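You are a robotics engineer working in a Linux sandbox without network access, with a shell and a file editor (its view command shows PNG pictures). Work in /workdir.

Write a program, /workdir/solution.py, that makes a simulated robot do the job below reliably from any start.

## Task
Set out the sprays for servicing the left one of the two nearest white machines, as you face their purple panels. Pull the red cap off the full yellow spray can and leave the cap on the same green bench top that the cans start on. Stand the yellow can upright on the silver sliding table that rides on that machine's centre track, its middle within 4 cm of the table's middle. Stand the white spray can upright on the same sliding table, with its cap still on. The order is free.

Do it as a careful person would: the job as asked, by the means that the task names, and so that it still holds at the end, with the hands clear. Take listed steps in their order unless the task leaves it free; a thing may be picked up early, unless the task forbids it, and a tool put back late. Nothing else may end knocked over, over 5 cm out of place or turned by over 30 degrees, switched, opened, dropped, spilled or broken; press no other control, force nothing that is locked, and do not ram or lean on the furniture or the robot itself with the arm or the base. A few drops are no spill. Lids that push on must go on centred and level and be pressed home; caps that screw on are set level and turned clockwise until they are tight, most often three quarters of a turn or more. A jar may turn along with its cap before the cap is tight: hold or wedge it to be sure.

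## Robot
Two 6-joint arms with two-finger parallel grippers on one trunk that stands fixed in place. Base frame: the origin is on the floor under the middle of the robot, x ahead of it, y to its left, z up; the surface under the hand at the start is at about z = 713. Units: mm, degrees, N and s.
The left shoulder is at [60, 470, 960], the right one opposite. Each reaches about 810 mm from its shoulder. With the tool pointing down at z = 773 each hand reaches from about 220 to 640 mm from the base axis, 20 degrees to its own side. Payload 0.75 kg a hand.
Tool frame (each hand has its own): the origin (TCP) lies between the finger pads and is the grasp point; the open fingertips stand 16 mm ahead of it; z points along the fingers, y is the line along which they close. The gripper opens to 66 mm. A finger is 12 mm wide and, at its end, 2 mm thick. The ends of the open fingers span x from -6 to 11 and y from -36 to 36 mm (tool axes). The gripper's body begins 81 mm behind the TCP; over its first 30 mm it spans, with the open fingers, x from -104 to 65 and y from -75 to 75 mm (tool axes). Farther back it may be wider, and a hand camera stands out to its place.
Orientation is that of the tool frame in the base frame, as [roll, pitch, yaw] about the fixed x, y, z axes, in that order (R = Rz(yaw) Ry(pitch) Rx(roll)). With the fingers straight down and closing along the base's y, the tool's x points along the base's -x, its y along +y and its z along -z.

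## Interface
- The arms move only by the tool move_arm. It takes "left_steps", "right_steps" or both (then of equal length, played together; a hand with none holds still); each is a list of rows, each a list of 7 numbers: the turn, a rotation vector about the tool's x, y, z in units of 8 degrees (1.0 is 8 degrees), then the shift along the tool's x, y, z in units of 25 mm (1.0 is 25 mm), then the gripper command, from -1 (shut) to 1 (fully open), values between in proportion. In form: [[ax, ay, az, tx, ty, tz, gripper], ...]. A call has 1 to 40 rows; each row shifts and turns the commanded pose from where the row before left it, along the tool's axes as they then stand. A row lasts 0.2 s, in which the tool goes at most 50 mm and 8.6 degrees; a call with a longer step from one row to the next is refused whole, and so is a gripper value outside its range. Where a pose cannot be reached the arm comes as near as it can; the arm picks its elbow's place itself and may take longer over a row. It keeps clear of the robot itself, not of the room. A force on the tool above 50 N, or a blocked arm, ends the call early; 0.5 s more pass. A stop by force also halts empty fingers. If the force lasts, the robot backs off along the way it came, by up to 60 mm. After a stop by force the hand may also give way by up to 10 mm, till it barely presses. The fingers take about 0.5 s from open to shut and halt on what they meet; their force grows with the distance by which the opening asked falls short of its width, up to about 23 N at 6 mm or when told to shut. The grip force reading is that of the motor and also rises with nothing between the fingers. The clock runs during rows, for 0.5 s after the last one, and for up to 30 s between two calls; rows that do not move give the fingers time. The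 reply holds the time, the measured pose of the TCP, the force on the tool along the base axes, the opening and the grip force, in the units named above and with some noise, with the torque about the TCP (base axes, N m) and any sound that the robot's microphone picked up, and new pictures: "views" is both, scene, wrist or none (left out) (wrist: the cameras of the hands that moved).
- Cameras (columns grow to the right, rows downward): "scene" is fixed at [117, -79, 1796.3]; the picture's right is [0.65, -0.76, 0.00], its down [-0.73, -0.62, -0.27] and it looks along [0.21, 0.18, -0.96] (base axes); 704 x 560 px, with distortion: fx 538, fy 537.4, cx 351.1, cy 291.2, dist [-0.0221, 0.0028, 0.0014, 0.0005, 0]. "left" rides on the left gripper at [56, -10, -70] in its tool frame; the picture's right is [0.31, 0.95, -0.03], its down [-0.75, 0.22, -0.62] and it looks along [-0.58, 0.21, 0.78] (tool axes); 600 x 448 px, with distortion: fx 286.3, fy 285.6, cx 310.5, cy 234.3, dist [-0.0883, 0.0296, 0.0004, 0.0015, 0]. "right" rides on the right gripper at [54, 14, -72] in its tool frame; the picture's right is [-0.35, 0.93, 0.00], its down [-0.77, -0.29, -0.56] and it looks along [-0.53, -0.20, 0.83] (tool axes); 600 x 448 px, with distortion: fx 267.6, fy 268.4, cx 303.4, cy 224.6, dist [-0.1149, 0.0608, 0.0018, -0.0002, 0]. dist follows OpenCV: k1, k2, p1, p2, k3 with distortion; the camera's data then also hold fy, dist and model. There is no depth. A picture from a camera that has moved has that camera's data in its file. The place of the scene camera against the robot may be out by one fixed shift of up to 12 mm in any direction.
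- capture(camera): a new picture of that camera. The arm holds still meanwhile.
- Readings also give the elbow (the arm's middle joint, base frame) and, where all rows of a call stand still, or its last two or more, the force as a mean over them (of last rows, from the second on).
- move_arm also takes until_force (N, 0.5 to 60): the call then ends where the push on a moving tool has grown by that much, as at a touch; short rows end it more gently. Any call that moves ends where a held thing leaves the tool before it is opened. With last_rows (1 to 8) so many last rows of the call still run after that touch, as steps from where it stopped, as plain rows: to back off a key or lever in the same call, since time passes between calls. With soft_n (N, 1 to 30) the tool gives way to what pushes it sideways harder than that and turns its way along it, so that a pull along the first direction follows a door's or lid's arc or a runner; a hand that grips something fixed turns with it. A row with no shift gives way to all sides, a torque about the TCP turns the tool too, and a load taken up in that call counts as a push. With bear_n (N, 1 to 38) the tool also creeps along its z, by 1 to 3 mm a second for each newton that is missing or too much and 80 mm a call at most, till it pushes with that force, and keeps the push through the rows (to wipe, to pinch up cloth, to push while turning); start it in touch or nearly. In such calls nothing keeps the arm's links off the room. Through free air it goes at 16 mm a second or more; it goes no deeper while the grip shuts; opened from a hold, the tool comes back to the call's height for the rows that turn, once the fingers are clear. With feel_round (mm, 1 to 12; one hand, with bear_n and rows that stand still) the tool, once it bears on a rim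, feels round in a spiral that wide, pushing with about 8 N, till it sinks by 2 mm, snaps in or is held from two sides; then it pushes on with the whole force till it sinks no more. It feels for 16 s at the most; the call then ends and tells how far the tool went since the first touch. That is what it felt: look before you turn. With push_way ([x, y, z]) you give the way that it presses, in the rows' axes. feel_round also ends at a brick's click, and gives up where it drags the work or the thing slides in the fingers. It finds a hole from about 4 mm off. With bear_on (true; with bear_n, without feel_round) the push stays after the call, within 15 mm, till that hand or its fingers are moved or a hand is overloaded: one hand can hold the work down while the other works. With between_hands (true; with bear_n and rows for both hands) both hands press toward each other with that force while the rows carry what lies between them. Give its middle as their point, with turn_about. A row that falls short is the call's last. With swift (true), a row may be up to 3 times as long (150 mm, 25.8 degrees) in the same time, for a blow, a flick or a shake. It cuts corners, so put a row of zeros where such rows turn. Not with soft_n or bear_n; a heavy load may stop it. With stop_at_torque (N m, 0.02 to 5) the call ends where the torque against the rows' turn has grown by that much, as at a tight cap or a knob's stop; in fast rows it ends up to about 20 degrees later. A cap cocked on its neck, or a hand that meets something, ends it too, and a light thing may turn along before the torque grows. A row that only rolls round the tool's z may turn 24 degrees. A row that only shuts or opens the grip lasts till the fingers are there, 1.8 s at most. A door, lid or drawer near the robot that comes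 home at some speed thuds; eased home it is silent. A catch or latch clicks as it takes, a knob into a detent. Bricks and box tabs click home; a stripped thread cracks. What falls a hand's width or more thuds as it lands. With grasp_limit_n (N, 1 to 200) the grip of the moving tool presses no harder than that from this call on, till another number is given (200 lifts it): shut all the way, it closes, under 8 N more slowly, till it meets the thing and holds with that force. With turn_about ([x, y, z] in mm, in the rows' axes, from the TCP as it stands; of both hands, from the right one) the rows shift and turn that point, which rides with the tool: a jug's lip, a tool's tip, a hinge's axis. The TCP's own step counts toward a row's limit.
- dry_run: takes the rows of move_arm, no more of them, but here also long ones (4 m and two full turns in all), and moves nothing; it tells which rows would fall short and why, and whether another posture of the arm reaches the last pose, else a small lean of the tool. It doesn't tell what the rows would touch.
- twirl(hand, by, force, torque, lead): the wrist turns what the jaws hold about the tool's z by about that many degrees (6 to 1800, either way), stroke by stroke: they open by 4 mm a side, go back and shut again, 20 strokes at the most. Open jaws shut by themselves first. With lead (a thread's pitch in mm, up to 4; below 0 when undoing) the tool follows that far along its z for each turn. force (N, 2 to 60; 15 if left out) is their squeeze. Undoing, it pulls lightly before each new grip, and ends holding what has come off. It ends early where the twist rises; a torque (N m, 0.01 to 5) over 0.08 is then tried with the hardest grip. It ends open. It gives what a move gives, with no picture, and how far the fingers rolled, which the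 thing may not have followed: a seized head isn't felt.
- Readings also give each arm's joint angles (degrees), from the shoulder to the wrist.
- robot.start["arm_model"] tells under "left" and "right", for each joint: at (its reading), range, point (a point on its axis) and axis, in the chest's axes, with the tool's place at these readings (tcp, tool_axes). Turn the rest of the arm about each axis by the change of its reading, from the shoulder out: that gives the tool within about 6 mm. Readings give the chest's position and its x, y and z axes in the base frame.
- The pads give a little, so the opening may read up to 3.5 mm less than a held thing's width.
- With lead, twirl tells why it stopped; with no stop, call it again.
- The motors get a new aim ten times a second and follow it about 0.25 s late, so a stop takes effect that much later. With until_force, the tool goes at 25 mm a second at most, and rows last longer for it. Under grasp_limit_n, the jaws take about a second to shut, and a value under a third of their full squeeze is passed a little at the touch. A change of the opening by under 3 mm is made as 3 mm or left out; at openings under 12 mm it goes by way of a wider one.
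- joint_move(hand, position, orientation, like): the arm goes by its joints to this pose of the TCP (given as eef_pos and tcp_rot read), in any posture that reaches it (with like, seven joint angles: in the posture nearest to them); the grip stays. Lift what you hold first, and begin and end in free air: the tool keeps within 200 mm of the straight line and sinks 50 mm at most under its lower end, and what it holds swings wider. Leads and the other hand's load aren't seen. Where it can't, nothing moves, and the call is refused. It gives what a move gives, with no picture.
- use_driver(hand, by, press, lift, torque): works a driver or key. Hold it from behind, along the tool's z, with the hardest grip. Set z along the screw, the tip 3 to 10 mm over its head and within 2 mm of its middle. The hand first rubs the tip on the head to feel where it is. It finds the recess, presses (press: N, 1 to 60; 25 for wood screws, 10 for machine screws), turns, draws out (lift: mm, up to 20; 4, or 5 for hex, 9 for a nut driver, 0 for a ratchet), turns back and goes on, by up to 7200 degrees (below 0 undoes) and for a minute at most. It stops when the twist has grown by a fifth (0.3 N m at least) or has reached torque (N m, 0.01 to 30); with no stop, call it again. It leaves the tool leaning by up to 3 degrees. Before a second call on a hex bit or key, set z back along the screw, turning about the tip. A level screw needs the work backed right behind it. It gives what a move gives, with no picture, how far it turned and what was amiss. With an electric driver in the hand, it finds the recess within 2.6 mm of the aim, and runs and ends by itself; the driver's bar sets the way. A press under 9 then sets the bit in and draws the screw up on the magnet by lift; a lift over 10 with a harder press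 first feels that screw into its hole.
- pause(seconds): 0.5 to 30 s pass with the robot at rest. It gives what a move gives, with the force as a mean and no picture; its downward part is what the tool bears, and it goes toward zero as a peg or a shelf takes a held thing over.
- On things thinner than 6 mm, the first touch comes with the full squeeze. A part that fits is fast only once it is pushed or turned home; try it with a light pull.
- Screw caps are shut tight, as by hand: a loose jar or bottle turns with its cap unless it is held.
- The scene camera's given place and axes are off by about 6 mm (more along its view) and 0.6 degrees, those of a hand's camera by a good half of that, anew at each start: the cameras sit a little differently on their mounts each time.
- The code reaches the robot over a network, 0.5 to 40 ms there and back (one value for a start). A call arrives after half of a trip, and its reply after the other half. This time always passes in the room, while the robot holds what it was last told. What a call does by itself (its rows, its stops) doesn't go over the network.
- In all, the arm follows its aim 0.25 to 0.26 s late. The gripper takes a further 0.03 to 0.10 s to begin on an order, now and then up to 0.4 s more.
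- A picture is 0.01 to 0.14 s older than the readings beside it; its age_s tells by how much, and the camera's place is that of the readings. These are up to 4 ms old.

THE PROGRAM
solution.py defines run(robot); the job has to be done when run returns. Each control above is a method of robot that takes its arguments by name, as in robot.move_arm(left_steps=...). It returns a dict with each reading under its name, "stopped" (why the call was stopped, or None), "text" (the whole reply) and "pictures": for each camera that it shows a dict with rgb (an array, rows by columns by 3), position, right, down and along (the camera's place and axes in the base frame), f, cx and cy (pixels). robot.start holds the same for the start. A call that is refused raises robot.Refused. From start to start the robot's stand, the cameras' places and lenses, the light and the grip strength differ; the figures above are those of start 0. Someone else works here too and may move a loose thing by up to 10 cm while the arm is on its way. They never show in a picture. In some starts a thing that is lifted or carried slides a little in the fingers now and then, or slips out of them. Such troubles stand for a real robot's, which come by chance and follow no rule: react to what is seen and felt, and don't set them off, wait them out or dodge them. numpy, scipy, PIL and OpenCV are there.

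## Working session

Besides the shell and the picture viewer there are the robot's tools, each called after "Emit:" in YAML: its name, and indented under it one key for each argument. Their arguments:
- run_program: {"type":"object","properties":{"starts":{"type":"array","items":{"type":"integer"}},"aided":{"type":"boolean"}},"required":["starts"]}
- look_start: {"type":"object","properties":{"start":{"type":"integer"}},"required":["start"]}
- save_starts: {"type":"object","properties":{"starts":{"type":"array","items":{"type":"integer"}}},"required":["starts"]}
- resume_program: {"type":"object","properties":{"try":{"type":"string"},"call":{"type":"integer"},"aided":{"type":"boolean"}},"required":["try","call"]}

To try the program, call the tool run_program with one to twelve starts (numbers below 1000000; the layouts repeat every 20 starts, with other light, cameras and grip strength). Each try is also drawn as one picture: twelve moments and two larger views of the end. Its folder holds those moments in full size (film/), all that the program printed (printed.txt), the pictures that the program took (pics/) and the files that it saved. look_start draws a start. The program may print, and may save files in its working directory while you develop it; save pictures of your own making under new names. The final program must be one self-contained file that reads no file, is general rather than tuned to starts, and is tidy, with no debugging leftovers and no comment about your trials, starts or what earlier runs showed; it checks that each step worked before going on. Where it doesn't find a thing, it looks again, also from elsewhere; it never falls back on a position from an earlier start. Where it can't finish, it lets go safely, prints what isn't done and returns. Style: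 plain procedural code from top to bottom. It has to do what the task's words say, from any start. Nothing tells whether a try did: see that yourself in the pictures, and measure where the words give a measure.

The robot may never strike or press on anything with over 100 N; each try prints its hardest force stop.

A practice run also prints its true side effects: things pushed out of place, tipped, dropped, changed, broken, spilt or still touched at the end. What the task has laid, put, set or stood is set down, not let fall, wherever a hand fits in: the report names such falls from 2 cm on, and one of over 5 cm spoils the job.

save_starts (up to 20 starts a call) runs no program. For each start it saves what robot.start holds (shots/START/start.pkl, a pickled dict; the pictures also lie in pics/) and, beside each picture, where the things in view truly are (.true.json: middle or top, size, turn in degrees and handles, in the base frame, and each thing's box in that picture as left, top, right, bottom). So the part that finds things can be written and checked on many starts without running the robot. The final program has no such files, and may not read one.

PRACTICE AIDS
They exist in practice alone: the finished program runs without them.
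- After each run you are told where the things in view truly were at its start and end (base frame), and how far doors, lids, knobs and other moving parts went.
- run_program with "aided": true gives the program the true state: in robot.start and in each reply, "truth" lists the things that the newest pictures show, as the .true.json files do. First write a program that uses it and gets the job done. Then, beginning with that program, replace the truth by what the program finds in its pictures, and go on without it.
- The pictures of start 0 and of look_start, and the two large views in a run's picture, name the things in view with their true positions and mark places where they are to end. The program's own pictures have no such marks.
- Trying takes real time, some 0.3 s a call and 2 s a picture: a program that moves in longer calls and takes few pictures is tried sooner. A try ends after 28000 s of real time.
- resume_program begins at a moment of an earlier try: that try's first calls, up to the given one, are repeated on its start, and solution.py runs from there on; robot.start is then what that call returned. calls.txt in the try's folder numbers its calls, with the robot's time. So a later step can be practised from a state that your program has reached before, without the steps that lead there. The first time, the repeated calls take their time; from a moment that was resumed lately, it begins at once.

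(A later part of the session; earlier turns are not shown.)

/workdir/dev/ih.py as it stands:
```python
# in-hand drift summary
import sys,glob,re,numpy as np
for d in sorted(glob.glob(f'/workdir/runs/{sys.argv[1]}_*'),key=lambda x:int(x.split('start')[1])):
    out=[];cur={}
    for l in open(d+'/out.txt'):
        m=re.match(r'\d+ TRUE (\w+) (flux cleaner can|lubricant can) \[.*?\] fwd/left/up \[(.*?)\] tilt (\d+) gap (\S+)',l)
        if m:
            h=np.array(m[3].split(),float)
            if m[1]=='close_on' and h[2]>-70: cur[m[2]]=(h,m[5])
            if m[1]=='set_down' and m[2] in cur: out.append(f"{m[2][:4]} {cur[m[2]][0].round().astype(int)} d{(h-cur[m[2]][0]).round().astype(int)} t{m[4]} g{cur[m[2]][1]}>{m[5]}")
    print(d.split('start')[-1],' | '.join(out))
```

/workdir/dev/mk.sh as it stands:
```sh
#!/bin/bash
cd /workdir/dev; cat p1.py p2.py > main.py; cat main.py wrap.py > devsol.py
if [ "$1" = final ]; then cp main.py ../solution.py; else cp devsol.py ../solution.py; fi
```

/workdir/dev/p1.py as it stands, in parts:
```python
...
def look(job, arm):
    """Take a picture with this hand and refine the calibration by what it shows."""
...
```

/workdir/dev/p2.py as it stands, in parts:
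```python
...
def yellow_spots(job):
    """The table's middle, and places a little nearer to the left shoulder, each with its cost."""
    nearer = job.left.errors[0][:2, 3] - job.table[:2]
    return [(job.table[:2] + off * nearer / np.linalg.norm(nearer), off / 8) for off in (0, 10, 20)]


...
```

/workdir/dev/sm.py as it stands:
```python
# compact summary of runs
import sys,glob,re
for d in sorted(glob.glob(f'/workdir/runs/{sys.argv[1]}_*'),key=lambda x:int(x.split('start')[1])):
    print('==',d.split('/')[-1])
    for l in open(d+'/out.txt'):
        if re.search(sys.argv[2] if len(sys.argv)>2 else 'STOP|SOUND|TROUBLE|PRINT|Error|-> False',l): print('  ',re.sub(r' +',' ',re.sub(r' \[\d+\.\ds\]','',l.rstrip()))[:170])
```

```bash
cd /workdir/dev && python - <<'E'
s=open('p2.py').read()
s=s.replace('''    return [(job.table[:2] + off * nearer / np.linalg.norm(nearer), off / 8) for off in (0, 10, 20)]
''','''    return [(job.table[:2] + off * nearer / np.linalg.norm(nearer), cost)
            for off, cost in ((0, 0), (10, 1.25), (20, 2.5), (27, 6))]
''')
open('p2.py','w').write(s)
E
./mk.sh
```

```text
(no output)
```

Emit:
run_program:
  starts: [10]
  aided: true

```text
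start 10: the program ran to its end; ended at 342 s after 214 calls; force stops 0; side effects: none; picture: runs/015_start10/film.png
truly, at the start (base frame, mm): lubricant can middle [309.0, -197.0, 795.0], turned -63.0 degrees; first finished robot table middle [585.0, -51.0, 864.0], slid to 0.0 (shut 0.0, open 268.0); flux cleaner can middle [321.0, -27.0, 772.0], turned 172.0 degrees; can cap middle [321.0, -27.0, 843.0], turned 172.0 degrees; can cap middle [309.0, -197.0, 890.0], turned -63.0 degrees; first finished robot emergency stop middle [447.0, 155.0, 817.0], slid to 0.0 (shut 0.0, open 7.0); first finished robot start button middle [426.0, 158.0, 763.0], slid to -0.0 (shut 0.0, open 4.0)
truly, at the end (base frame, mm): lubricant can middle [591.0, -52.0, 980.0], turned -41.0 degrees; first finished robot table middle [585.0, -51.0, 864.0], slid to 0.0 (shut 0.0, open 268.0); flux cleaner can middle [520.0, -139.0, 956.0], turned -169.0 degrees; can cap middle [520.0, -139.0, 1028.0], turned -169.0 degrees
truly, parts that move: first finished robot table slides from 0 (shut) to 268 (open) mm: 0 at the start, 0 to 0 on the way, 0 at the end; first finished robot emergency stop slides from 0 (shut) to 7 (open) mm: 0 at the start, 0 to 0 on the way, 0 at the end; first finished robot start button slides from 0 (shut) to 4 (open) mm: -0 at the start, -0 to -0 on the way, -0 at the end; first finished robot tool slide slides from 0 (shut) to 65 (open) mm: 0 at the start, 0 to 0 on the way, 0 at the end; second finished robot emergency stop slides from 0 (shut) to 7 (open) mm: 0 at the start, 0 to 0 on the way, 0 at the end; second finished robot start button slides from 0 (shut) to 4 (open) mm: -0 at the start, -0 to -0 on the way, -0 at the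 end
Done: both cans stand on the table, the cap on the bench.
```

```bash
cd /workdir/dev && python sm.py 015 'STOP|SOUND|TROUBLE|PRINT|Error|-> False|slide|detect|fit_can|NOMATCH|TRUE set_down'; python ih.py 015
```

```text
== 015_start10
   15 fit_can -> ([-266.3 -6. 27.7 178.6] 0.30 [0.9 0. 0. 1. 1. 1. ]) 
   15 fit_can -> ([-266.3 -6. 27.7 178.5] 0.30 [0.9 0. 0. 1. 1. 1. ]) 
   15 fit_can -> ([-266.3 -6. 27.7 178.6] 0.30 [0.9 0. 0. 1. 1. 1. ]) 
   15 detect -> True {name=white can shape=[-266.3 -6. 27.7 178.5] foot=0.00 measured=True seen=True}
   15 fit_can -> ([-259.5 -177.2 27.9 225.2] 0.39 [0.9 1. 0. 0.8 1. 0.5]) 
   15 fit_can -> ([-259.5 -177.1 27.9 225.2] 0.39 [0.9 1. 0. 0.8 1. 0.5]) 
   15 fit_can -> ([-259.5 -177.3 27.9 225.2] 0.39 [0.9 1. 0. 0.8 1. 0.5]) 
   15 detect -> True {name=yellow can shape=[-259.5 -177.2 27.9 225.2] foot=0.00 measured=True seen=True}
   30 fit_can -> ([-264.1 -7. 27.8 177.3] 0.48 [0.9]) 
   30 fit_can -> ([-353.8 32. 27.7 178.6] 1.33 [0.4]) 
   30 fit_can -> ([-354. 3.2 27.7 178.5] 2.02 [0.4]) 
   30 detect -> True {name=white can shape=[-264.1 -7. 27.8 177.3] foot=0.00 measured=True seen=True}
   32 look ( left) -> view NOMATCH q[ -47. 32. 126. -139. 64. 163.]
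   32 fit_can -> ([-263.6 -8.1 28. 176.4] 0.24 [0.9 0.9]) 
   55 dev slide -10 0.69
   58 dev slide -6 0.85
   60 TRUE set_down flux cleaner can [-58.4 -90. 312. ] fwd/left/up [-19. 1.1 -8.1] tilt 3 gap 48.1
   60 TRUE set_down can cap [-60.7 -87.2 384. ] fwd/left/up [-22.6 0.6 63.9] tilt 3 gap 48.1
   95 fit_can -> ([-55. -93.1 27.9 175.8] 0.56 [0.9]) 
   95 fit_can -> ([-55. -93.1 27.9 175.8] 0.56 [0.9]) 
   95 fit_can -> ([-46.9 -92.8 28.1 176.1] 0.96 [0.2]) 
   95 detect -> True {name=white can shape=[-55. -93.1 27.9 175.8] foot=188.31 measured=True seen=True}
   98 fit_can -> ([-258.5 -177.2 28.1 224.1] 0.47 [1.]) 
   98 fit_can -> ([-258.5 -177.2 28.1 224.1] 0.47 [1.]) 
   98 fit_can -> ([-258.5 -177.2 28.1 224. ] 0.47 [1.]) 
   98 detect -> True {name=yellow can shape=[-258.5 -177.2 28.1 224.1] foot=0.00 measured=True seen=True}
   100 look ( left) -> view NOMATCH q[ -64. 36. 92. -135. 25. 142.]
   100 fit_can -> ([-258.8 -176.4 27.9 224.7] 0.26 [1. 0.8]) 
   122 look ( right) -> view NOMATCH q[ 29. 5. 105. 11. 114. 11.]
   126 fit_can -> ([-258.9 -175.7 27.7 224.7] 1.01 [1. 1.]) 
   SOUND 139 pop
   144 TRUE set_down can cap [-265.6 -308.2 48. ] fwd/left/up [-14.6 -1.4 -3.9] tilt 1 gap 49.2
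   169 dev slide -8 0.40
   172 dev slide -6 0.82
   174 TRUE set_down lubricant can [ -0.1 1. 333. ] fwd/left/up [-13.2 2. -29.2] tilt 4 gap 49.2
   207 fit_can -> ([ 5.2 -1. 28.3 224.7] 1.15 [1.]) 
   207 fit_can -> ([ 5. -0.8 28.3 224.7] 1.15 [1.]) 
   207 fit_can -> ([ 5.1 -0.9 28.3 224.7] 1.15 [1.]) 
   207 detect -> True {name=open can shape=[ 5.2 -1. 28.3 224.7] foot=188.27 measured=True seen=True}
   210 look ( left) -> view NOMATCH q[-60. -1. 86. 30. 28. 69.]
   210 fit_can -> ([-54.4 -94.6 27.9 175.7] 0.49 [0.9]) 
   210 fit_can -> ([-54.4 -94.6 27.9 175.7] 0.49 [0.9]) 
   210 fit_can -> ([-37.4 -88.3 27.5 174.6] 0.87 [0.2]) 
   210 detect -> True {name=white can shape=[-54.4 -94.6 27.9 175.7] foot=188.31 measured=True seen=True}
   213 fit_can -> ([-261.9 -305.9 26. 41.9] 0.78 [0.8]) 
   213 fit_can -> ([-244.2 -301.6 27.8 41.6] 1.10 [0.6]) 
   213 fit_can -> ([-261.9 -305.9 26. 41.9] 0.78 [0.8]) 
   213 detect -> True {name=red cap shape=[-261.9 -305.9 26. 41.9] foot=0.00 measured=True seen=True}
   PRINT Done: both cans stand on the table, the cap on the bench.
10 flux [-20   1  -6] d[ 1  0 -2] t3 g48.1>48.1 | lubr [-16   1 -28] d[ 3  1 -1] t4 g49.2>49.2
```

Emit:
run_program:
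  starts: [56,57,58,59,40,41,45,51,43,53,44,42]
  aided: true

```text
start 56: the program ran to its end; ended at 589 s after 301 calls; force stops 0; side effects: none; picture: runs/016_start56/film.png
truly, at the start (base frame, mm): lubricant can middle [295.0, -169.0, 906.0], turned -87.0 degrees; first finished robot table middle [614.0, 31.0, 990.0], slid to 0.0 (shut 0.0, open 306.0); flux cleaner can middle [316.0, 13.0, 881.0], turned -167.0 degrees; can cap middle [295.0, -169.0, 1011.0], turned -87.0 degrees; first finished robot emergency stop middle [433.0, 250.0, 937.0], slid to 0.0 (shut 0.0, open 8.0); first finished robot start button middle [409.0, 250.0, 875.0], slid to -0.0 (shut 0.0, open 4.0); second finished robot emergency stop middle [398.0, -764.0, 937.0], slid to 0.0 (shut 0.0, open 8.0); second finished robot start button middle [374.0, -764.0, 875.0], slid to -0.0 (shut 0.0, open 4.0); iron heater unit middle [608.0, -393.0, 872.0], turned 4.0 degrees
truly, at the end (base frame, mm): lubricant can middle [567.0, 61.0, 1118.0], turned -23.0 degrees; first finished robot table middle [614.0, 31.0, 990.0], slid to 0.0 (shut 0.0, open 306.0); flux cleaner can middle [613.0, 170.0, 1092.0], turned -145.0 degrees; first finished robot emergency stop middle [433.0, 250.0, 937.0], slid to 0.0 (shut 0.0, open 8.0); second finished robot emergency stop middle [398.0, -764.0, 937.0], slid to 0.0 (shut 0.0, open 8.0); first finished robot start button middle [409.0, 250.0, 875.0], slid to -0.0 (shut 0.0, open 4.0); can cap middle [309.0, -308.0, 811.0], turned -86.0 degrees; can cap middle [613.0, 170.0, 1171.0], turned -145.0 degrees
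truly, parts that move: first finished robot table slides from 0 (shut) to 306 (open) mm: 0 at the start, 0 to 0 on the way, 0 at the end; first finished robot emergency stop slides from 0 (shut) to 8 (open) mm: 0 at the start, 0 to 0 on the way, 0 at the end; first finished robot start button slides from 0 (shut) to 4 (open) mm: -0 at the start, -0 to -0 on the way, -0 at the end; second finished robot emergency stop slides from 0 (shut) to 8 (open) mm: 0 at the start, 0 to 0 on the way, 0 at the end; second finished robot start button slides from 0 (shut) to 4 (open) mm: -0 at the start, -0 to -0 on the way, -0 at the end; first finished robot tool slide slides from 0 (shut) to 74 (open) mm: 0 at the start, 0 to 0 on the way, 0 at the end
Trouble: the open can does not stand where it should.
Trouble: the open can could not be gripped.
Trouble: the open can could not be gripped.
Trouble: the open can could not be gripped.
Not done: the yellow can is not seen standing at the table's middle.

start 57: the program ran to its end; ended at 328 s after 212 calls; force stops 0; side effects: none; picture: runs/016_start57/film.png
truly, at the start (base frame, mm): lubricant can middle [311.0, -133.0, 815.0], turned -67.0 degrees; first finished robot table middle [595.0, 49.0, 887.0], slid to 0.0 (shut 0.0, open 273.0); flux cleaner can middle [330.0, 41.0, 792.0], turned 161.0 degrees; can cap middle [311.0, -133.0, 911.0], turned -67.0 degrees; can cap middle [330.0, 41.0, 864.0], turned 161.0 degrees; first finished robot emergency stop middle [438.0, 248.0, 839.0], slid to 0.0 (shut 0.0, open 8.0); first finished robot start button middle [416.0, 248.0, 784.0], slid to -0.0 (shut 0.0, open 4.0)
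truly, at the end (base frame, mm): lubricant can middle [604.0, 47.0, 1004.0], turned -39.0 degrees; first finished robot table middle [595.0, 49.0, 887.0], slid to 0.0 (shut 0.0, open 273.0); flux cleaner can middle [537.0, -75.0, 980.0], turned 173.0 degrees; second finished robot emergency stop middle [390.0, -655.0, 839.0], slid to 0.0 (shut 0.0, open 8.0)
truly, parts that move: first finished robot table slides from 0 (shut) to 273 (open) mm: 0 at the start, 0 to 0 on the way, 0 at the end; first finished robot emergency stop slides from 0 (shut) to 8 (open) mm: 0 at the start, 0 to 0 on the way, 0 at the end; first finished robot start button slides from 0 (shut) to 4 (open) mm: -0 at the start, -0 to -0 on the way, -0 at the end; second finished robot emergency stop slides from 0 (shut) to 8 (open) mm: 0 at the start, 0 to 0 on the way, 0 at the end; first finished robot tool slide slides from 0 (shut) to 66 (open) mm: 0 at the start, 0 to 0 on the way, 0 at the end
Done: both cans stand on the table, the cap on the bench.

start 58: the program ran to its end; ended at 342 s after 236 calls; force stops 0; side effects: none; picture: runs/016_start58/film.png
truly, at the start (base frame, mm): lubricant can middle [298.0, -133.0, 936.0], turned -68.0 degrees; first finished robot table middle [612.0, 59.0, 1015.0], slid to 0.0 (shut 0.0, open 313.0); flux cleaner can middle [315.0, 51.0, 908.0], turned -176.0 degrees; first finished robot emergency stop middle [427.0, 282.0, 961.0], slid to 0.0 (shut 0.0, open 9.0); first finished robot start button middle [402.0, 282.0, 898.0], slid to -0.0 (shut 0.0, open 4.0); can cap middle [298.0, -133.0, 1048.0], turned -68.0 degrees; second finished robot emergency stop middle [395.0, -753.0, 961.0], slid to 0.0 (shut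 0.0, open 9.0); second finished robot start button middle [370.0, -752.0, 898.0], slid to -0.0 (shut 0.0, open 4.0); waste glue jar middle [636.0, 472.0, 890.0], turned -95.0 degrees; can cap middle [315.0, 51.0, 993.0], turned -176.0 degrees
truly, at the end (base frame, mm): lubricant can middle [604.0, 68.0, 1151.0], turned -9.0 degrees; first finished robot table middle [612.0, 59.0, 1015.0], slid to 0.0 (shut 0.0, open 313.0); flux cleaner can middle [631.0, 196.0, 1124.0], turned -146.0 degrees; first finished robot emergency stop middle [427.0, 282.0, 961.0], slid to 0.0 (shut 0.0, open 9.0); first finished robot start button middle [402.0, 282.0, 898.0], slid to -0.0 (shut 0.0, open 4.0); second finished robot emergency stop middle [395.0, -753.0, 961.0], slid to 0.0 (shut 0.0, open 9.0); can cap middle [302.0, -269.0, 834.0], turned -72.0 degrees; can cap middle [631.0, 196.0, 1208.0], turned -146.0 degrees; second finished robot start button middle [370.0, -752.0, 898.0], slid to -0.0 (shut 0.0, open 4.0)
truly, parts that move: first finished robot table slides from 0 (shut) to 313 (open) mm: 0 at the start, 0 to 0 on the way, 0 at the end; first finished robot emergency stop slides from 0 (shut) to 9 (open) mm: 0 at the start, 0 to 0 on the way, 0 at the end; first finished robot start button slides from 0 (shut) to 4 (open) mm: -0 at the start, -0 to -0 on the way, -0 at the end; second finished robot emergency stop slides from 0 (shut) to 9 (open) mm: 0 at the start, 0 to 0 on the way, 0 at the end; second finished robot start button slides from 0 (shut) to 4 (open) mm: -0 at the start, -0 to -0 on the way, -0 at the end; first finished robot tool slide slides from 0 (shut) to 75 (open) mm: 0 at the start, 0 to 0 on the way, 0 at the end
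Done: both cans stand on the table, the cap on the bench.

start 59: the program ran to its end; ended at 336 s after 212 calls; force stops 0; side effects: none; picture: runs/016_start59/film.png
truly, at the start (base frame, mm): lubricant can middle [305.0, -124.0, 835.0], turned -78.0 degrees; first finished robot table middle [590.0, 55.0, 901.0], slid to 0.0 (shut 0.0, open 279.0); flux cleaner can middle [313.0, 44.0, 810.0], turned 159.0 degrees; can cap middle [305.0, -124.0, 940.0], turned -78.0 degrees; can cap middle [313.0, 44.0, 889.0], turned 159.0 degrees; first finished robot emergency stop middle [428.0, 257.0, 853.0], slid to 0.0 (shut 0.0, open 8.0); first finished robot start button middle [406.0, 258.0, 796.0], slid to -0.0 (shut 0.0, open 4.0)
truly, at the end (base frame, mm): lubricant can middle [591.0, 52.0, 1028.0], turned -40.0 degrees; first finished robot table middle [590.0, 55.0, 901.0], slid to 0.0 (shut 0.0, open 279.0); flux cleaner can middle [535.0, -70.0, 1002.0], turned 178.0 degrees; second finished robot emergency stop middle [382.0, -666.0, 853.0], slid to 0.0 (shut 0.0, open 8.0); first finished robot emergency stop middle [428.0, 257.0, 853.0], slid to 0.0 (shut 0.0, open 8.0)
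truly, parts that move: first finished robot table slides from 0 (shut) to 279 (open) mm: 0 at the start, 0 to 0 on the way, 0 at the end; first finished robot emergency stop slides from 0 (shut) to 8 (open) mm: 0 at the start, 0 to 0 on the way, 0 at the end; first finished robot start button slides from 0 (shut) to 4 (open) mm: -0 at the start, -0 to -0 on the way, -0 at the end; second finished robot emergency stop slides from 0 (shut) to 8 (open) mm: 0 at the start, 0 to 0 on the way, 0 at the end; first finished robot tool slide slides from 0 (shut) to 67 (open) mm: 0 at the start, 0 to 0 on the way, 0 at the end; second finished robot start button slides from 0 (shut) to 4 (open) mm: -0 at the start, -0 to -0 on the way, -0 at the end
Done: both cans stand on the table, the cap on the bench.

start 40: the program ran to its end; ended at 316 s after 203 calls; force stops 0; side effects: none; picture: runs/016_start40/film.png
truly, at the start (base frame, mm): lubricant can middle [265.0, -82.0, 820.0], turned -70.0 degrees; first finished robot table middle [537.0, 107.0, 895.0], slid to 0.0 (shut 0.0, open 275.0); flux cleaner can middle [274.0, 66.0, 797.0], turned -159.0 degrees; can cap middle [265.0, -82.0, 913.0], turned -70.0 degrees; can cap middle [274.0, 66.0, 867.0], turned -159.0 degrees; first finished robot emergency stop middle [361.0, 291.0, 847.0], slid to 0.0 (shut 0.0, open 8.0); first finished robot start button middle [339.0, 289.0, 791.0], slid to -0.0 (shut 0.0, open 4.0)
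truly, at the end (base frame, mm): lubricant can middle [539.0, 109.0, 1009.0], turned -29.0 degrees; first finished robot table middle [537.0, 107.0, 895.0], slid to 0.0 (shut 0.0, open 275.0); flux cleaner can middle [495.0, -17.0, 986.0], turned -145.0 degrees; second finished robot emergency stop middle [398.0, -620.0, 847.0], slid to 0.0 (shut 0.0, open 8.0); first finished robot emergency stop middle [361.0, 291.0, 847.0], slid to 0.0 (shut 0.0, open 8.0)
truly, parts that move: first finished robot table slides from 0 (shut) to 275 (open) mm: 0 at the start, 0 to 0 on the way, 0 at the end; first finished robot emergency stop slides from 0 (shut) to 8 (open) mm: 0 at the start, 0 to 0 on the way, 0 at the end; first finished robot start button slides from 0 (shut) to 4 (open) mm: -0 at the start, -0 to -0 on the way, -0 at the end; second finished robot emergency stop slides from 0 (shut) to 8 (open) mm: 0 at the start, 0 to 0 on the way, 0 at the end; first finished robot tool slide slides from 0 (shut) to 66 (open) mm: 0 at the start, 0 to 0 on the way, 0 at the end
Done: both cans stand on the table, the cap on the bench.

start 41: the program ran to its end; ended at 334 s after 215 calls; force stops 0; side effects: none; picture: runs/016_start41/film.png
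truly, at the start (base frame, mm): lubricant can middle [331.0, -59.0, 912.0], turned -94.0 degrees; first finished robot table middle [662.0, 116.0, 996.0], slid to 0.0 (shut 0.0, open 305.0); flux cleaner can middle [351.0, 116.0, 887.0], turned 172.0 degrees; second finished robot emergency stop middle [396.0, -659.0, 943.0], slid to 0.0 (shut 0.0, open 8.0); first finished robot emergency stop middle [497.0, 345.0, 943.0], slid to 0.0 (shut 0.0, open 8.0); second finished robot start button middle [372.0, -657.0, 881.0], slid to -0.0 (shut 0.0, open 4.0); first finished robot start button middle [473.0, 347.0, 881.0], slid to -0.0 (shut 0.0, open 4.0); can cap middle [351.0, 116.0, 965.0], turned 172.0 degrees; can cap middle [331.0, -59.0, 1016.0], turned -94.0 degrees
truly, at the end (base frame, mm): lubricant can middle [646.0, 123.0, 1123.0], turned -41.0 degrees; first finished robot table middle [662.0, 116.0, 996.0], slid to 0.1 (shut 0.0, open 305.0); flux cleaner can middle [694.0, 253.0, 1097.0], turned -137.0 degrees; second finished robot emergency stop middle [396.0, -659.0, 943.0], slid to 0.0 (shut 0.0, open 8.0); first finished robot emergency stop middle [497.0, 345.0, 943.0], slid to 0.0 (shut 0.0, open 8.0); second finished robot start button middle [372.0, -657.0, 881.0], slid to -0.0 (shut 0.0, open 4.0); first finished robot start button middle [473.0, 347.0, 881.0], slid to -0.0 (shut 0.0, open 4.0)
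truly, parts that move: first finished robot table slides from 0 (shut) to 305 (open) mm: 0 at the start, 0 to 0.1 on the way, 0.1 at the end; second finished robot emergency stop slides from 0 (shut) to 8 (open) mm: 0 at the start, 0 to 0 on the way, 0 at the end; first finished robot emergency stop slides from 0 (shut) to 8 (open) mm: 0 at the start, 0 to 0 on the way, 0 at the end; second finished robot start button slides from 0 (shut) to 4 (open) mm: -0 at the start, -0 to -0 on the way, -0 at the end; first finished robot start button slides from 0 (shut) to 4 (open) mm: -0 at the start, -0 to -0 on the way, -0 at the end; first finished robot tool slide slides from 0 (shut) to 74 (open) mm: 0 at the start, 0 to 0 on the way, 0 at the end
Done: both cans stand on the table, the cap on the bench.

start 45: the program ran to its end; ended at 333 s after 229 calls; force stops 0; side effects: none; picture: runs/016_start45/film.png
truly, at the start (base frame, mm): lubricant can middle [323.0, -123.0, 922.0], turned -74.0 degrees; first finished robot table middle [637.0, 57.0, 998.0], slid to 0.0 (shut 0.0, open 310.0); flux cleaner can middle [345.0, 49.0, 894.0], turned -167.0 degrees; first finished robot emergency stop middle [462.0, 285.0, 944.0], slid to 0.0 (shut 0.0, open 9.0); second finished robot emergency stop middle [390.0, -740.0, 944.0], slid to 0.0 (shut 0.0, open 9.0); first finished robot start button middle [437.0, 286.0, 881.0], slid to -0.0 (shut 0.0, open 4.0); can cap middle [323.0, -123.0, 1035.0], turned -74.0 degrees; second finished robot start button middle [366.0, -739.0, 881.0], slid to -0.0 (shut 0.0, open 4.0)
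truly, at the end (base frame, mm): lubricant can middle [617.0, 68.0, 1136.0], turned -9.0 degrees; first finished robot table middle [637.0, 57.0, 998.0], slid to 0.0 (shut 0.0, open 310.0); flux cleaner can middle [612.0, 195.0, 1108.0], turned -150.0 degrees; first finished robot emergency stop middle [462.0, 285.0, 944.0], slid to 0.0 (shut 0.0, open 9.0); second finished robot emergency stop middle [390.0, -740.0, 944.0], slid to 0.0 (shut 0.0, open 9.0); first finished robot start button middle [437.0, 286.0, 881.0], slid to -0.0 (shut 0.0, open 4.0); can cap middle [612.0, 195.0, 1194.0], turned -150.0 degrees; second finished robot start button middle [366.0, -739.0, 881.0], slid to -0.0 (shut 0.0, open 4.0)
truly, parts that move: first finished robot table slides from 0 (shut) to 310 (open) mm: 0 at the start, 0 to 0 on the way, 0 at the end; first finished robot emergency stop slides from 0 (shut) to 9 (open) mm: 0 at the start, 0 to 0 on the way, 0 at the end; second finished robot emergency stop slides from 0 (shut) to 9 (open) mm: 0 at the start, 0 to 0 on the way, 0 at the end; first finished robot start button slides from 0 (shut) to 4 (open) mm: -0 at the start, -0 to -0 on the way, -0 at the end; second finished robot start button slides from 0 (shut) to 4 (open) mm: -0 at the start, -0 to -0 on the way, -0 at the end; first finished robot tool slide slides from 0 (shut) to 75 (open) mm: 0 at the start, 0 to 0 on the way, 0 at the end
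Done: both cans stand on the table, the cap on the bench.

start 51: the program ran to its end; ended at 339 s after 212 calls; force stops 0; side effects: none; picture: runs/016_start51/film.png
truly, at the start (base frame, mm): lubricant can middle [297.0, -143.0, 811.0], turned -92.0 degrees; first finished robot table middle [581.0, 4.0, 875.0], slid to 0.0 (shut 0.0, open 268.0); flux cleaner can middle [312.0, 17.0, 787.0], turned -175.0 degrees; can cap middle [297.0, -143.0, 911.0], turned -92.0 degrees; can cap middle [312.0, 17.0, 862.0], turned -175.0 degrees; first finished robot emergency stop middle [440.0, 209.0, 829.0], slid to 0.0 (shut 0.0, open 7.0); first finished robot start button middle [419.0, 211.0, 774.0], slid to -0.0 (shut 0.0, open 4.0)
truly, at the end (base frame, mm): lubricant can middle [588.0, 3.0, 996.0], turned -64.0 degrees; first finished robot table middle [581.0, 4.0, 875.0], slid to 0.0 (shut 0.0, open 268.0); flux cleaner can middle [516.0, -110.0, 972.0], turned -156.0 degrees; second finished robot emergency stop middle [332.0, -673.0, 829.0], slid to 0.0 (shut 0.0, open 7.0)
truly, parts that move: first finished robot table slides from 0 (shut) to 268 (open) mm: 0 at the start, 0 to 0 on the way, 0 at the end; first finished robot emergency stop slides from 0 (shut) to 7 (open) mm: 0 at the start, 0 to 0 on the way, 0 at the end; first finished robot start button slides from 0 (shut) to 4 (open) mm: -0 at the start, -0 to -0 on the way, -0 at the end; second finished robot emergency stop slides from 0 (shut) to 7 (open) mm: 0 at the start, 0 to 0 on the way, 0 at the end; first finished robot tool slide slides from 0 (shut) to 65 (open) mm: 0 at the start, 0 to 0 on the way, 0 at the end
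Done: both cans stand on the table, the cap on the bench.

start 43: the program ran to its end; ended at 348 s after 237 calls; force stops 0; side effects: none; picture: runs/016_start43/film.png
truly, at the start (base frame, mm): lubricant can middle [394.0, -96.0, 897.0], turned -73.0 degrees; first finished robot table middle [677.0, 119.0, 977.0], slid to 0.0 (shut 0.0, open 301.0); flux cleaner can middle [386.0, 80.0, 872.0], turned 166.0 degrees; first finished robot emergency stop middle [484.0, 320.0, 925.0], slid to 0.0 (shut 0.0, open 8.0); first finished robot start button middle [461.0, 319.0, 864.0], slid to -0.0 (shut 0.0, open 4.0); brown flux bottle middle [540.0, 485.0, 877.0], turned 17.0 degrees; second finished robot emergency stop middle [523.0, -674.0, 925.0], slid to 0.0 (shut 0.0, open 8.0); second finished robot start button middle [499.0, -676.0, 864.0], slid to -0.0 (shut 0.0, open 4.0); can cap middle [394.0, -96.0, 1002.0], turned -73.0 degrees; can cap middle [386.0, 80.0, 951.0], turned 166.0 degrees
truly, at the end (base frame, mm): lubricant can middle [662.0, 128.0, 1105.0], turned -6.0 degrees; first finished robot table middle [677.0, 119.0, 977.0], slid to 0.0 (shut 0.0, open 301.0); flux cleaner can middle [690.0, 248.0, 1079.0], turned -176.0 degrees; first finished robot emergency stop middle [484.0, 320.0, 925.0], slid to 0.0 (shut 0.0, open 8.0); first finished robot start button middle [461.0, 319.0, 864.0], slid to -0.0 (shut 0.0, open 4.0); second finished robot emergency stop middle [523.0, -674.0, 925.0], slid to 0.0 (shut 0.0, open 8.0); brown flux bottle middle [540.0, 485.0, 877.0], turned 17.0 degrees
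truly, parts that move: first finished robot table slides from 0 (shut) to 301 (open) mm: 0 at the start, 0 to 0 on the way, 0 at the end; first finished robot emergency stop slides from 0 (shut) to 8 (open) mm: 0 at the start, 0 to 0 on the way, 0 at the end; first finished robot start button slides from 0 (shut) to 4 (open) mm: -0 at the start, -0 to -0 on the way, -0 at the end; second finished robot emergency stop slides from 0 (shut) to 8 (open) mm: 0 at the start, 0 to 0 on the way, 0 at the end; second finished robot start button slides from 0 (shut) to 4 (open) mm: -0 at the start, -0 to -0 on the way, -0 at the end; first finished robot tool slide slides from 0 (shut) to 73 (open) mm: 0 at the start, 0 to 0 on the way, 0 at the end
Done: both cans stand on the table, the cap on the bench.

start 53: the program ran to its end; ended at 338 s after 212 calls; force stops 0; side effects: none; picture: runs/016_start53/film.png
truly, at the start (base frame, mm): lubricant can middle [339.0, -26.0, 941.0], turned -80.0 degrees; first finished robot table middle [653.0, 187.0, 1026.0], slid to 0.0 (shut 0.0, open 313.0); flux cleaner can middle [351.0, 146.0, 915.0], turned -176.0 degrees; first finished robot emergency stop middle [455.0, 400.0, 972.0], slid to 0.0 (shut 0.0, open 9.0); first finished robot start button middle [430.0, 399.0, 908.0], slid to -0.0 (shut 0.0, open 4.0); second finished robot emergency stop middle [481.0, -637.0, 972.0], slid to 0.0 (shut 0.0, open 9.0); second finished robot start button middle [456.0, -638.0, 908.0], slid to -0.0 (shut 0.0, open 4.0); can cap middle [351.0, 146.0, 996.0], turned -176.0 degrees
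truly, at the end (base frame, mm): lubricant can middle [639.0, 195.0, 1157.0], turned -8.0 degrees; first finished robot table middle [653.0, 187.0, 1026.0], slid to 0.0 (shut 0.0, open 313.0); flux cleaner can middle [681.0, 337.0, 1131.0], turned -158.0 degrees; first finished robot emergency stop middle [455.0, 400.0, 972.0], slid to 0.0 (shut 0.0, open 9.0); first finished robot start button middle [430.0, 399.0, 908.0], slid to -0.0 (shut 0.0, open 4.0); second finished robot emergency stop middle [481.0, -637.0, 972.0], slid to 0.0 (shut 0.0, open 9.0); second finished robot start button middle [456.0, -638.0, 908.0], slid to -0.0 (shut 0.0, open 4.0); can cap middle [681.0, 337.0, 1212.0], turned -158.0 degrees
truly, parts that move: first finished robot table slides from 0 (shut) to 313 (open) mm: 0 at the start, 0 to 0 on the way, 0 at the end; first finished robot emergency stop slides from 0 (shut) to 9 (open) mm: 0 at the start, 0 to 0 on the way, 0 at the end; first finished robot start button slides from 0 (shut) to 4 (open) mm: -0 at the start, -0 to -0 on the way, -0 at the end; second finished robot emergency stop slides from 0 (shut) to 9 (open) mm: 0 at the start, 0 to 0 on the way, 0 at the end; second finished robot start button slides from 0 (shut) to 4 (open) mm: -0 at the start, -0 to -0 on the way, -0 at the end; first finished robot tool slide slides from 0 (shut) to 76 (open) mm: 0 at the start, 0 to 0 on the way, 0 at the end
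Done: both cans stand on the table, the cap on the bench.

start 44: the program ran to its end; ended at 562 s after 332 calls; force stops 0; side effects: lubricant can was let fall 4 cm into its place; picture: runs/016_start44/film.png
truly, at the start (base frame, mm): lubricant can middle [313.0, -121.0, 927.0], turned -62.0 degrees; first finished robot table middle [614.0, 94.0, 1003.0], slid to 0.0 (shut 0.0, open 307.0); flux cleaner can middle [314.0, 79.0, 900.0], turned -169.0 degrees; first finished robot emergency stop middle [426.0, 308.0, 949.0], slid to 0.0 (shut 0.0, open 8.0); first finished robot start button middle [402.0, 307.0, 888.0], slid to -0.0 (shut 0.0, open 4.0); second finished robot emergency stop middle [422.0, -709.0, 949.0], slid to 0.0 (shut 0.0, open 8.0); can cap middle [313.0, -121.0, 1040.0], turned -62.0 degrees; second finished robot start button middle [398.0, -709.0, 888.0], slid to -0.0 (shut 0.0, open 4.0); can cap middle [314.0, 79.0, 985.0], turned -169.0 degrees
truly, at the end (base frame, mm): lubricant can middle [315.0, -21.0, 927.0], turned -61.0 degrees; first finished robot table middle [614.0, 94.0, 1003.0], slid to 0.0 (shut 0.0, open 307.0); flux cleaner can middle [628.0, 237.0, 1112.0], turned -143.0 degrees; first finished robot emergency stop middle [426.0, 308.0, 949.0], slid to 0.0 (shut 0.0, open 8.0); second finished robot emergency stop middle [422.0, -709.0, 949.0], slid to 0.0 (shut 0.0, open 8.0); first finished robot start button middle [402.0, 307.0, 888.0], slid to -0.0 (shut 0.0, open 4.0); can cap middle [628.0, 237.0, 1196.0], turned -143.0 degrees; second finished robot start button middle [398.0, -709.0, 888.0], slid to -0.0 (shut 0.0, open 4.0); can cap middle [321.0, -277.0, 825.0], turned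 -63.0 degrees
truly, parts that move: first finished robot table slides from 0 (shut) to 307 (open) mm: 0 at the start, 0 to 0 on the way, 0 at the end; first finished robot emergency stop slides from 0 (shut) to 8 (open) mm: 0 at the start, 0 to 0 on the way, 0 at the end; first finished robot start button slides from 0 (shut) to 4 (open) mm: -0 at the start, -0 to -0 on the way, -0 at the end; second finished robot emergency stop slides from 0 (shut) to 8 (open) mm: 0 at the start, 0 to 0 on the way, 0 at the end; second finished robot start button slides from 0 (shut) to 4 (open) mm: -0 at the start, -0 to -0 on the way, -0 at the end; first finished robot tool slide slides from 0 (shut) to 74 (open) mm: 0 at the start, 0 to 0 on the way, 0 at the end
Trouble: the open can slipped out of the fingers.
Trouble: the open can could not be gripped.
Trouble: the open can could not be gripped.
Trouble: the open can could not be gripped.
Not done: the yellow can is not seen standing at the table's middle.

start 42: the program ran to its end; ended at 317 s after 208 calls; force stops 0; side effects: none; picture: runs/016_start42/film.png
truly, at the start (base frame, mm): lubricant can middle [322.0, -96.0, 830.0], turned -62.0 degrees; first finished robot table middle [596.0, 89.0, 905.0], slid to 0.0 (shut 0.0, open 276.0); flux cleaner can middle [334.0, 52.0, 807.0], turned -168.0 degrees; can cap middle [322.0, -96.0, 923.0], turned -62.0 degrees; can cap middle [334.0, 52.0, 877.0], turned -168.0 degrees; first finished robot emergency stop middle [421.0, 277.0, 857.0], slid to 0.0 (shut 0.0, open 8.0); first finished robot start button middle [399.0, 276.0, 802.0], slid to -0.0 (shut 0.0, open 4.0)
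truly, at the end (base frame, mm): lubricant can middle [601.0, 92.0, 1020.0], turned -39.0 degrees; first finished robot table middle [596.0, 89.0, 905.0], slid to 0.0 (shut 0.0, open 276.0); flux cleaner can middle [541.0, -39.0, 997.0], turned -172.0 degrees; second finished robot emergency stop middle [446.0, -638.0, 857.0], slid to 0.0 (shut 0.0, open 8.0); first finished robot emergency stop middle [421.0, 277.0, 857.0], slid to 0.0 (shut 0.0, open 8.0)
truly, parts that move: first finished robot table slides from 0 (shut) to 276 (open) mm: 0 at the start, 0 to 0 on the way, 0 at the end; first finished robot emergency stop slides from 0 (shut) to 8 (open) mm: 0 at the start, 0 to 0 on the way, 0 at the end; first finished robot start button slides from 0 (shut) to 4 (open) mm: -0 at the start, -0 to -0 on the way, -0 at the end; second finished robot emergency stop slides from 0 (shut) to 8 (open) mm: 0 at the start, 0 to 0 on the way, 0 at the end; first finished robot tool slide slides from 0 (shut) to 67 (open) mm: 0 at the start, 0 to 0 on the way, 0 at the end; second finished robot start button slides from 0 (shut) to 4 (open) mm: -0 at the start, -0 to -0 on the way, -0 at the end
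Done: both cans stand on the table, the cap on the bench.
```

```bash
cd /workdir/dev && python ih.py 016; python sm.py 016 'STOP|SOUND' | grep -v -E 'pop|==' ; f() { awk -v a=$2 -v b=$3 '$1>=a && $1<=b' ../runs/$1/out.txt | grep -v -E 'nudge|travel|^[0-9]+ look.*rms' | sed -E 's/ +/ /g; s/ \[[0-9.]+s\]//' | cut -c1-150 | uniq; }; grep -n 'remove_cap' ../runs/016_start44/out.txt ../runs/016_start56/out.txt; echo; f 016_start44 165 200
```

```text
40 flux [-15  -1 -15] d[0 3 0] t4 g52.3>52.3 | lubr [-15   0 -29] d[ 1  2 -2] t3 g52.1>52.1
41 flux [-16   0 -11] d[ 1  1 -2] t3 g53.7>53.7 | lubr [-20   0 -38] d[ 2  1 -1] t2 g53.1>53.1
42 flux [-18   1  -2] d[-2 -1 -4] t4 g48.1>47.5 | lubr [-18  -1 -28] d[-5  2 -5] t5 g47.5>46.2
43 flux [-26   1 -12] d[ 1 -2 -2] t3 g57.1>57.1 | lubr [-26   2 -35] d[ 2 -2 -1] t3 g57.5>57.5
44 flux [-18   2 -15] d[-4 -4 -6] t5 g52.6>52.3
45 flux [-26   0 -15] d[ 0  0 -3] t3 g57.0>57.0 | lubr [-26   1 -44] d[-4 -2 -6] t6 g57.0>55.6
51 flux [-16   1  -8] d[  1   0 -28] t3 g48.0>47.8 | lubr [-16   1 -34] d[2 1 0] t5 g47.8>47.5
53 flux [-17   1 -11] d[  3  -1 -27] t3 g53.6>53.9 | lubr [-18  -2 -38] d[ 2  3 -1] t4 g53.6>53.6
56 flux [-30   0  -9] d[ 0  2 -6] t3 g52.0>52.0 | lubr [-32   0 -33] d[-11   2 -11] t5 g51.7>49.9
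57 flux [-16   1   0] d[ 0  2 -2] t5 g46.8>46.8 | lubr [-18   1 -34] d[ 2  1 -1] t2 g46.5>46.2
58 flux [-28  -1 -14] d[-1  0 -5] t4 g59.7>59.2 | lubr [-28   0 -41] d[ 3  0 -2] t6 g60.3>60.0
59 flux [-17   2  -8] d[  4   2 -57] t4 g49.9>49.7 | lubr [-18   2 -39] d[ 1  1 -3] t6 g49.4>48.6
   STOP 251 stopped in row 7 (left hand): the held thing left the tool; the commanded pose is now the measured one
../runs/016_start44/out.txt:314:243 remove_cap  -> None  [1.3s]
../runs/016_start56/out.txt:213:175 remove_cap  -> None  [1.4s]

165 look ( left) -> view NOMATCH q[-56. 18. 95. -97. 33. 111.]
165 fit_can -> ([-305.7 -223.8 33.1 258.6] 0.74 [1. 0.5])
165 line_up -> True
189 lower -> True
191 set_fingers ( left 0.77) -> 58.50 q[ -62 41 78 -111 29 125] F[8.1, -15.6, -7.4] gap 58.5
192 set_fingers ( left -1) -> 49.10 q[ -62 41 78 -110 29 125] F[4.6, -9.5, -1.9] gap 49.1
192 close_on -> True
193 TRUE close_on lubricant can [-307.3 -212.9 127. ] fwd/left/up [-37.9 1.9 -35.8] tilt 0 gap 49.1
193 TRUE close_on can cap [-307.3 -212.9 239. ] fwd/left/up [-37.9 1.9 76.2] tilt 0 gap 49.1
193 take_can -> {xy=[-0.6 0. ] foot=216.66 azimuth=-25.69 exit_pitch=0}
195 look ( right) -> view NOMATCH q[ 29. -36. 100. 9. 100. 20.]
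195 plan_cap -> ({level=255.56 depth=34.73 pitch=44 part=cap azimuth=90.00 lift_at=[-305.7 -223.8]} {xy=[-302.9 -353.8] foot=0.00 azimuth=90 exit_pitc
199 fit_can -> ([-307.1 -202.4 32.4 259.1] 1.25 [1. 0.4])
199 line_up -> True
```

```bash
cd /workdir/dev && cat > tr.sh <<'E'
#!/bin/bash
awk -v a=$2 -v b=$3 '$1>=a && $1<=b || $1=="PRINT"&&p {print; p=1; next} {p=0}' ../runs/$1/out.txt | grep -E "${4:-.}" | grep -v -E "${5:-nudge|travel|^[0-9]+ look.*rms}" | sed -E 's/ +/ /g; s/ \[[0-9.]+s\]//; s/measured=True//' | cut -c1-140 | uniq
E
chmod +x tr.sh; ./tr.sh 016_start44 0 165 'detect|line_up|fit_can' | awk '/fit_can/{if($1==l)next; l=$1} {print}' | head -40; ./tr.sh 016_start44 243 275
```

```text
15 fit_can -> ([-302.3 -10.1 30.4 210.8] 0.21 [1. 0.6 1. 1. 0.9 0.9])
15 detect -> True {name=white can shape=[-302.3 -10.1 30.4 210.9] foot=0.00  seen=True}
15 detect -> True {name=yellow can shape=[-306.7 -212.1 30.7 248. ] foot=0.00  seen=True}
29 fit_can -> ([-302. -10.8 30.6 211.1] 0.45 [0.9])
29 detect -> True {name=white can shape=[-302. -10.8 30.6 211.1] foot=0.00  seen=True}
31 fit_can -> ([-302.9 -10.4 30.3 212.1] 0.26 [0.9 0.7])
31 line_up -> True
88 fit_can -> ([ 15.8 144.7 30.2 209.5] 0.69 [0.6])
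88 detect -> True {name=white can shape=[ 15.9 144.8 30.2 209.4] foot=216.84  seen=True}
91 fit_can -> ([-306. -232.3 34.2 253.5] 0.49 [0.9])
91 detect -> True {name=yellow can shape=[-306. -232.3 34.2 253.5] foot=0.00  seen=True}
91 line_up -> False
93 fit_can -> ([-305.4 -228.9 34.3 253.9] 1.35 [1.])
93 detect -> True {name=yellow can shape=[-305.4 -229.1 34.3 253.8] foot=0.00  seen=True}
95 fit_can -> ([-305.5 -226.9 34. 255.1] 0.77 [1. 0.4])
95 line_up -> True
114 fit_can -> ([-305.4 -228.5 33.8 254.7] 1.37 [1.])
114 detect -> True {name=yellow can shape=[-305.4 -228.6 33.9 254.7] foot=0.00  seen=True}
116 fit_can -> ([-305.3 -227.8 33.8 255.1] 1.21 [1. 0.4])
116 line_up -> True
137 fit_can -> ([-305.6 -229.9 34.1 256.6] 1.37 [0.9])
137 detect -> True {name=yellow can shape=[-305.6 -229.8 34.1 256.7] foot=0.00  seen=True}
139 fit_can -> ([-305.6 -227. 33.6 258.2] 0.95 [1. 0.4])
139 line_up -> True
163 fit_can -> ([-305.7 -225.8 33.4 257.3] 1.37 [1.])
163 detect -> True {name=yellow can shape=[-305.7 -225.8 33.4 257.4] foot=0.00  seen=True}
165 fit_can -> ([-305.7 -223.8 33.1 258.6] 0.74 [1. 0.5])
165 line_up -> True
243 set_down -> None
243 remove_cap -> None
245 carry -> None
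246 TRUE devlook lubricant can [-303.2 -106. 127. ] fwd/left/up [-30.3 2.2 -67.3] tilt 0 gap 51.1
247 dev slide 20 0.51
248 carry -> None
249 TRUE devlook lubricant can [-302.2 -106. 143. ] fwd/left/up [-30.5 1.9 -68.4] tilt 1 gap 51.1
250 dev slide 1 0.51
251 carry TROUBLE the open can slipped out of the fingers
251 move_to_table TROUBLE the open can slipped out of the fingers
PRINT Trouble: the open can slipped out of the fingers.
252 let_go -> None
253 set_fingers ( left 1) -> 65.90 q[-54 14 98 -98 34 115] F[0.6, -1.4, 0.2] gap 65.9
255 let_go -> None
257 fit_can -> ([-301.4 -114.8 31.4 259. ] 1.12 [1.])
257 fit_can -> ([-299.3 -123.2 32.3 259.1] 1.13 [0.9])
257 detect -> True {name=open can shape=[-301.4 -114.8 31.4 259. ] foot=0.00  seen=True}
258 find -> None
258 plan_can -> ({level=165.12 depth=27.00 pitch=18 part=body azimuth=-90.00 lift_at=[-301.4 -94.8]} {xy=[-16.7 11.7] foot=216.51 azimuth=-2
260 fit_can -> ([-301.9 -113.3 31.4 259. ] 1.70 [1.])
260 fit_can -> ([-301.9 -113.2 31.4 259. ] 1.70 [1.])
260 fit_can -> ([-301.9 -113.4 31.5 259. ] 1.70 [1.])
260 detect -> True {name=open can shape=[-301.9 -113.4 31.5 259. ] foot=0.00  seen=True}
262 look ( left) -> view NOMATCH q[-46. 2. 111. -87. 41. 108.]
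262 fit_can -> ([-301.9 -113.4 31.5 259. ] 1.70 [1. 0.])
262 line_up -> False
262 plan_can -> ({level=165.12 depth=27.00 pitch=18 part=body azimuth=-90.00 lift_at=[-301.9 -93.4]} {xy=[-16.7 11.7] foot=216.39 azimuth=-2
264 fit_can -> ([-301.7 -114.2 31.6 259. ] 1.76 [1.])
264 fit_can -> ([-301.7 -114.1 31.5 259. ] 1.77 [1.])
264 fit_can -> ([-312.6 -211.2 31.3 259. ] 1.42 [0.3])
264 detect -> True {name=open can shape=[-301.7 -114.2 31.6 259. ] foot=0.00  seen=True}
266 look ( left) -> view NOMATCH q[-46. 2. 111. -87. 41. 107.]
266 fit_can -> ([-301.7 -114.6 31.6 259. ] 1.74 [1. 0.])
266 line_up -> False
266 plan_can -> ({level=165.12 depth=27.00 pitch=13 part=body azimuth=-90.00 lift_at=[-301.7 -94.2]} {xy=[-0.5 0. ] foot=216.28 azimuth=-25.
268 fit_can -> ([-301.8 -114.8 31.6 259. ] 1.71 [1.])
268 fit_can -> ([-301.8 -114.7 31.6 259. ] 1.72 [1.])
268 fit_can -> ([-301.8 -114.4 31.6 259. ] 1.44 [1.])
268 detect -> True {name=open can shape=[-301.8 -114.7 31.6 259. ] foot=0.00  seen=True}
270 look ( left) -> view NOMATCH q[-45. 2. 114. -97. 44. 117.]
270 fit_can -> ([-301.8 -115.4 31.7 259. ] 1.66 [1. 0.])
270 line_up -> False
270 plan_can -> ({level=165.12 depth=27.00 pitch=13 part=body azimuth=-90.00 lift_at=[-301.8 -94.7]} {xy=[-0.5 0. ] foot=216.23 azimuth=-25.
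272 fit_can -> ([-301.5 -114.6 31.6 259. ] 1.69 [1.])
272 fit_can -> ([-301.5 -114.5 31.6 259. ] 1.69 [1.])
272 fit_can -> ([-301.5 -114.7 31.7 259. ] 1.69 [1.])
272 detect -> True {name=open can shape=[-301.5 -114.5 31.6 259. ] foot=0.00  seen=True}
274 look ( left) -> view NOMATCH q[-45. 3. 113. -97. 44. 117.]
274 fit_can -> ([-301.5 -114.6 31.6 259. ] 1.68 [1. 0.])
274 line_up -> False
274 plan_can -> ({level=165.12 depth=27.00 pitch=13 part=body azimuth=-90.00 lift_at=[-301.5 -94.5]} {xy=[-0.5 0. ] foot=216.18 azimuth=-25.
```

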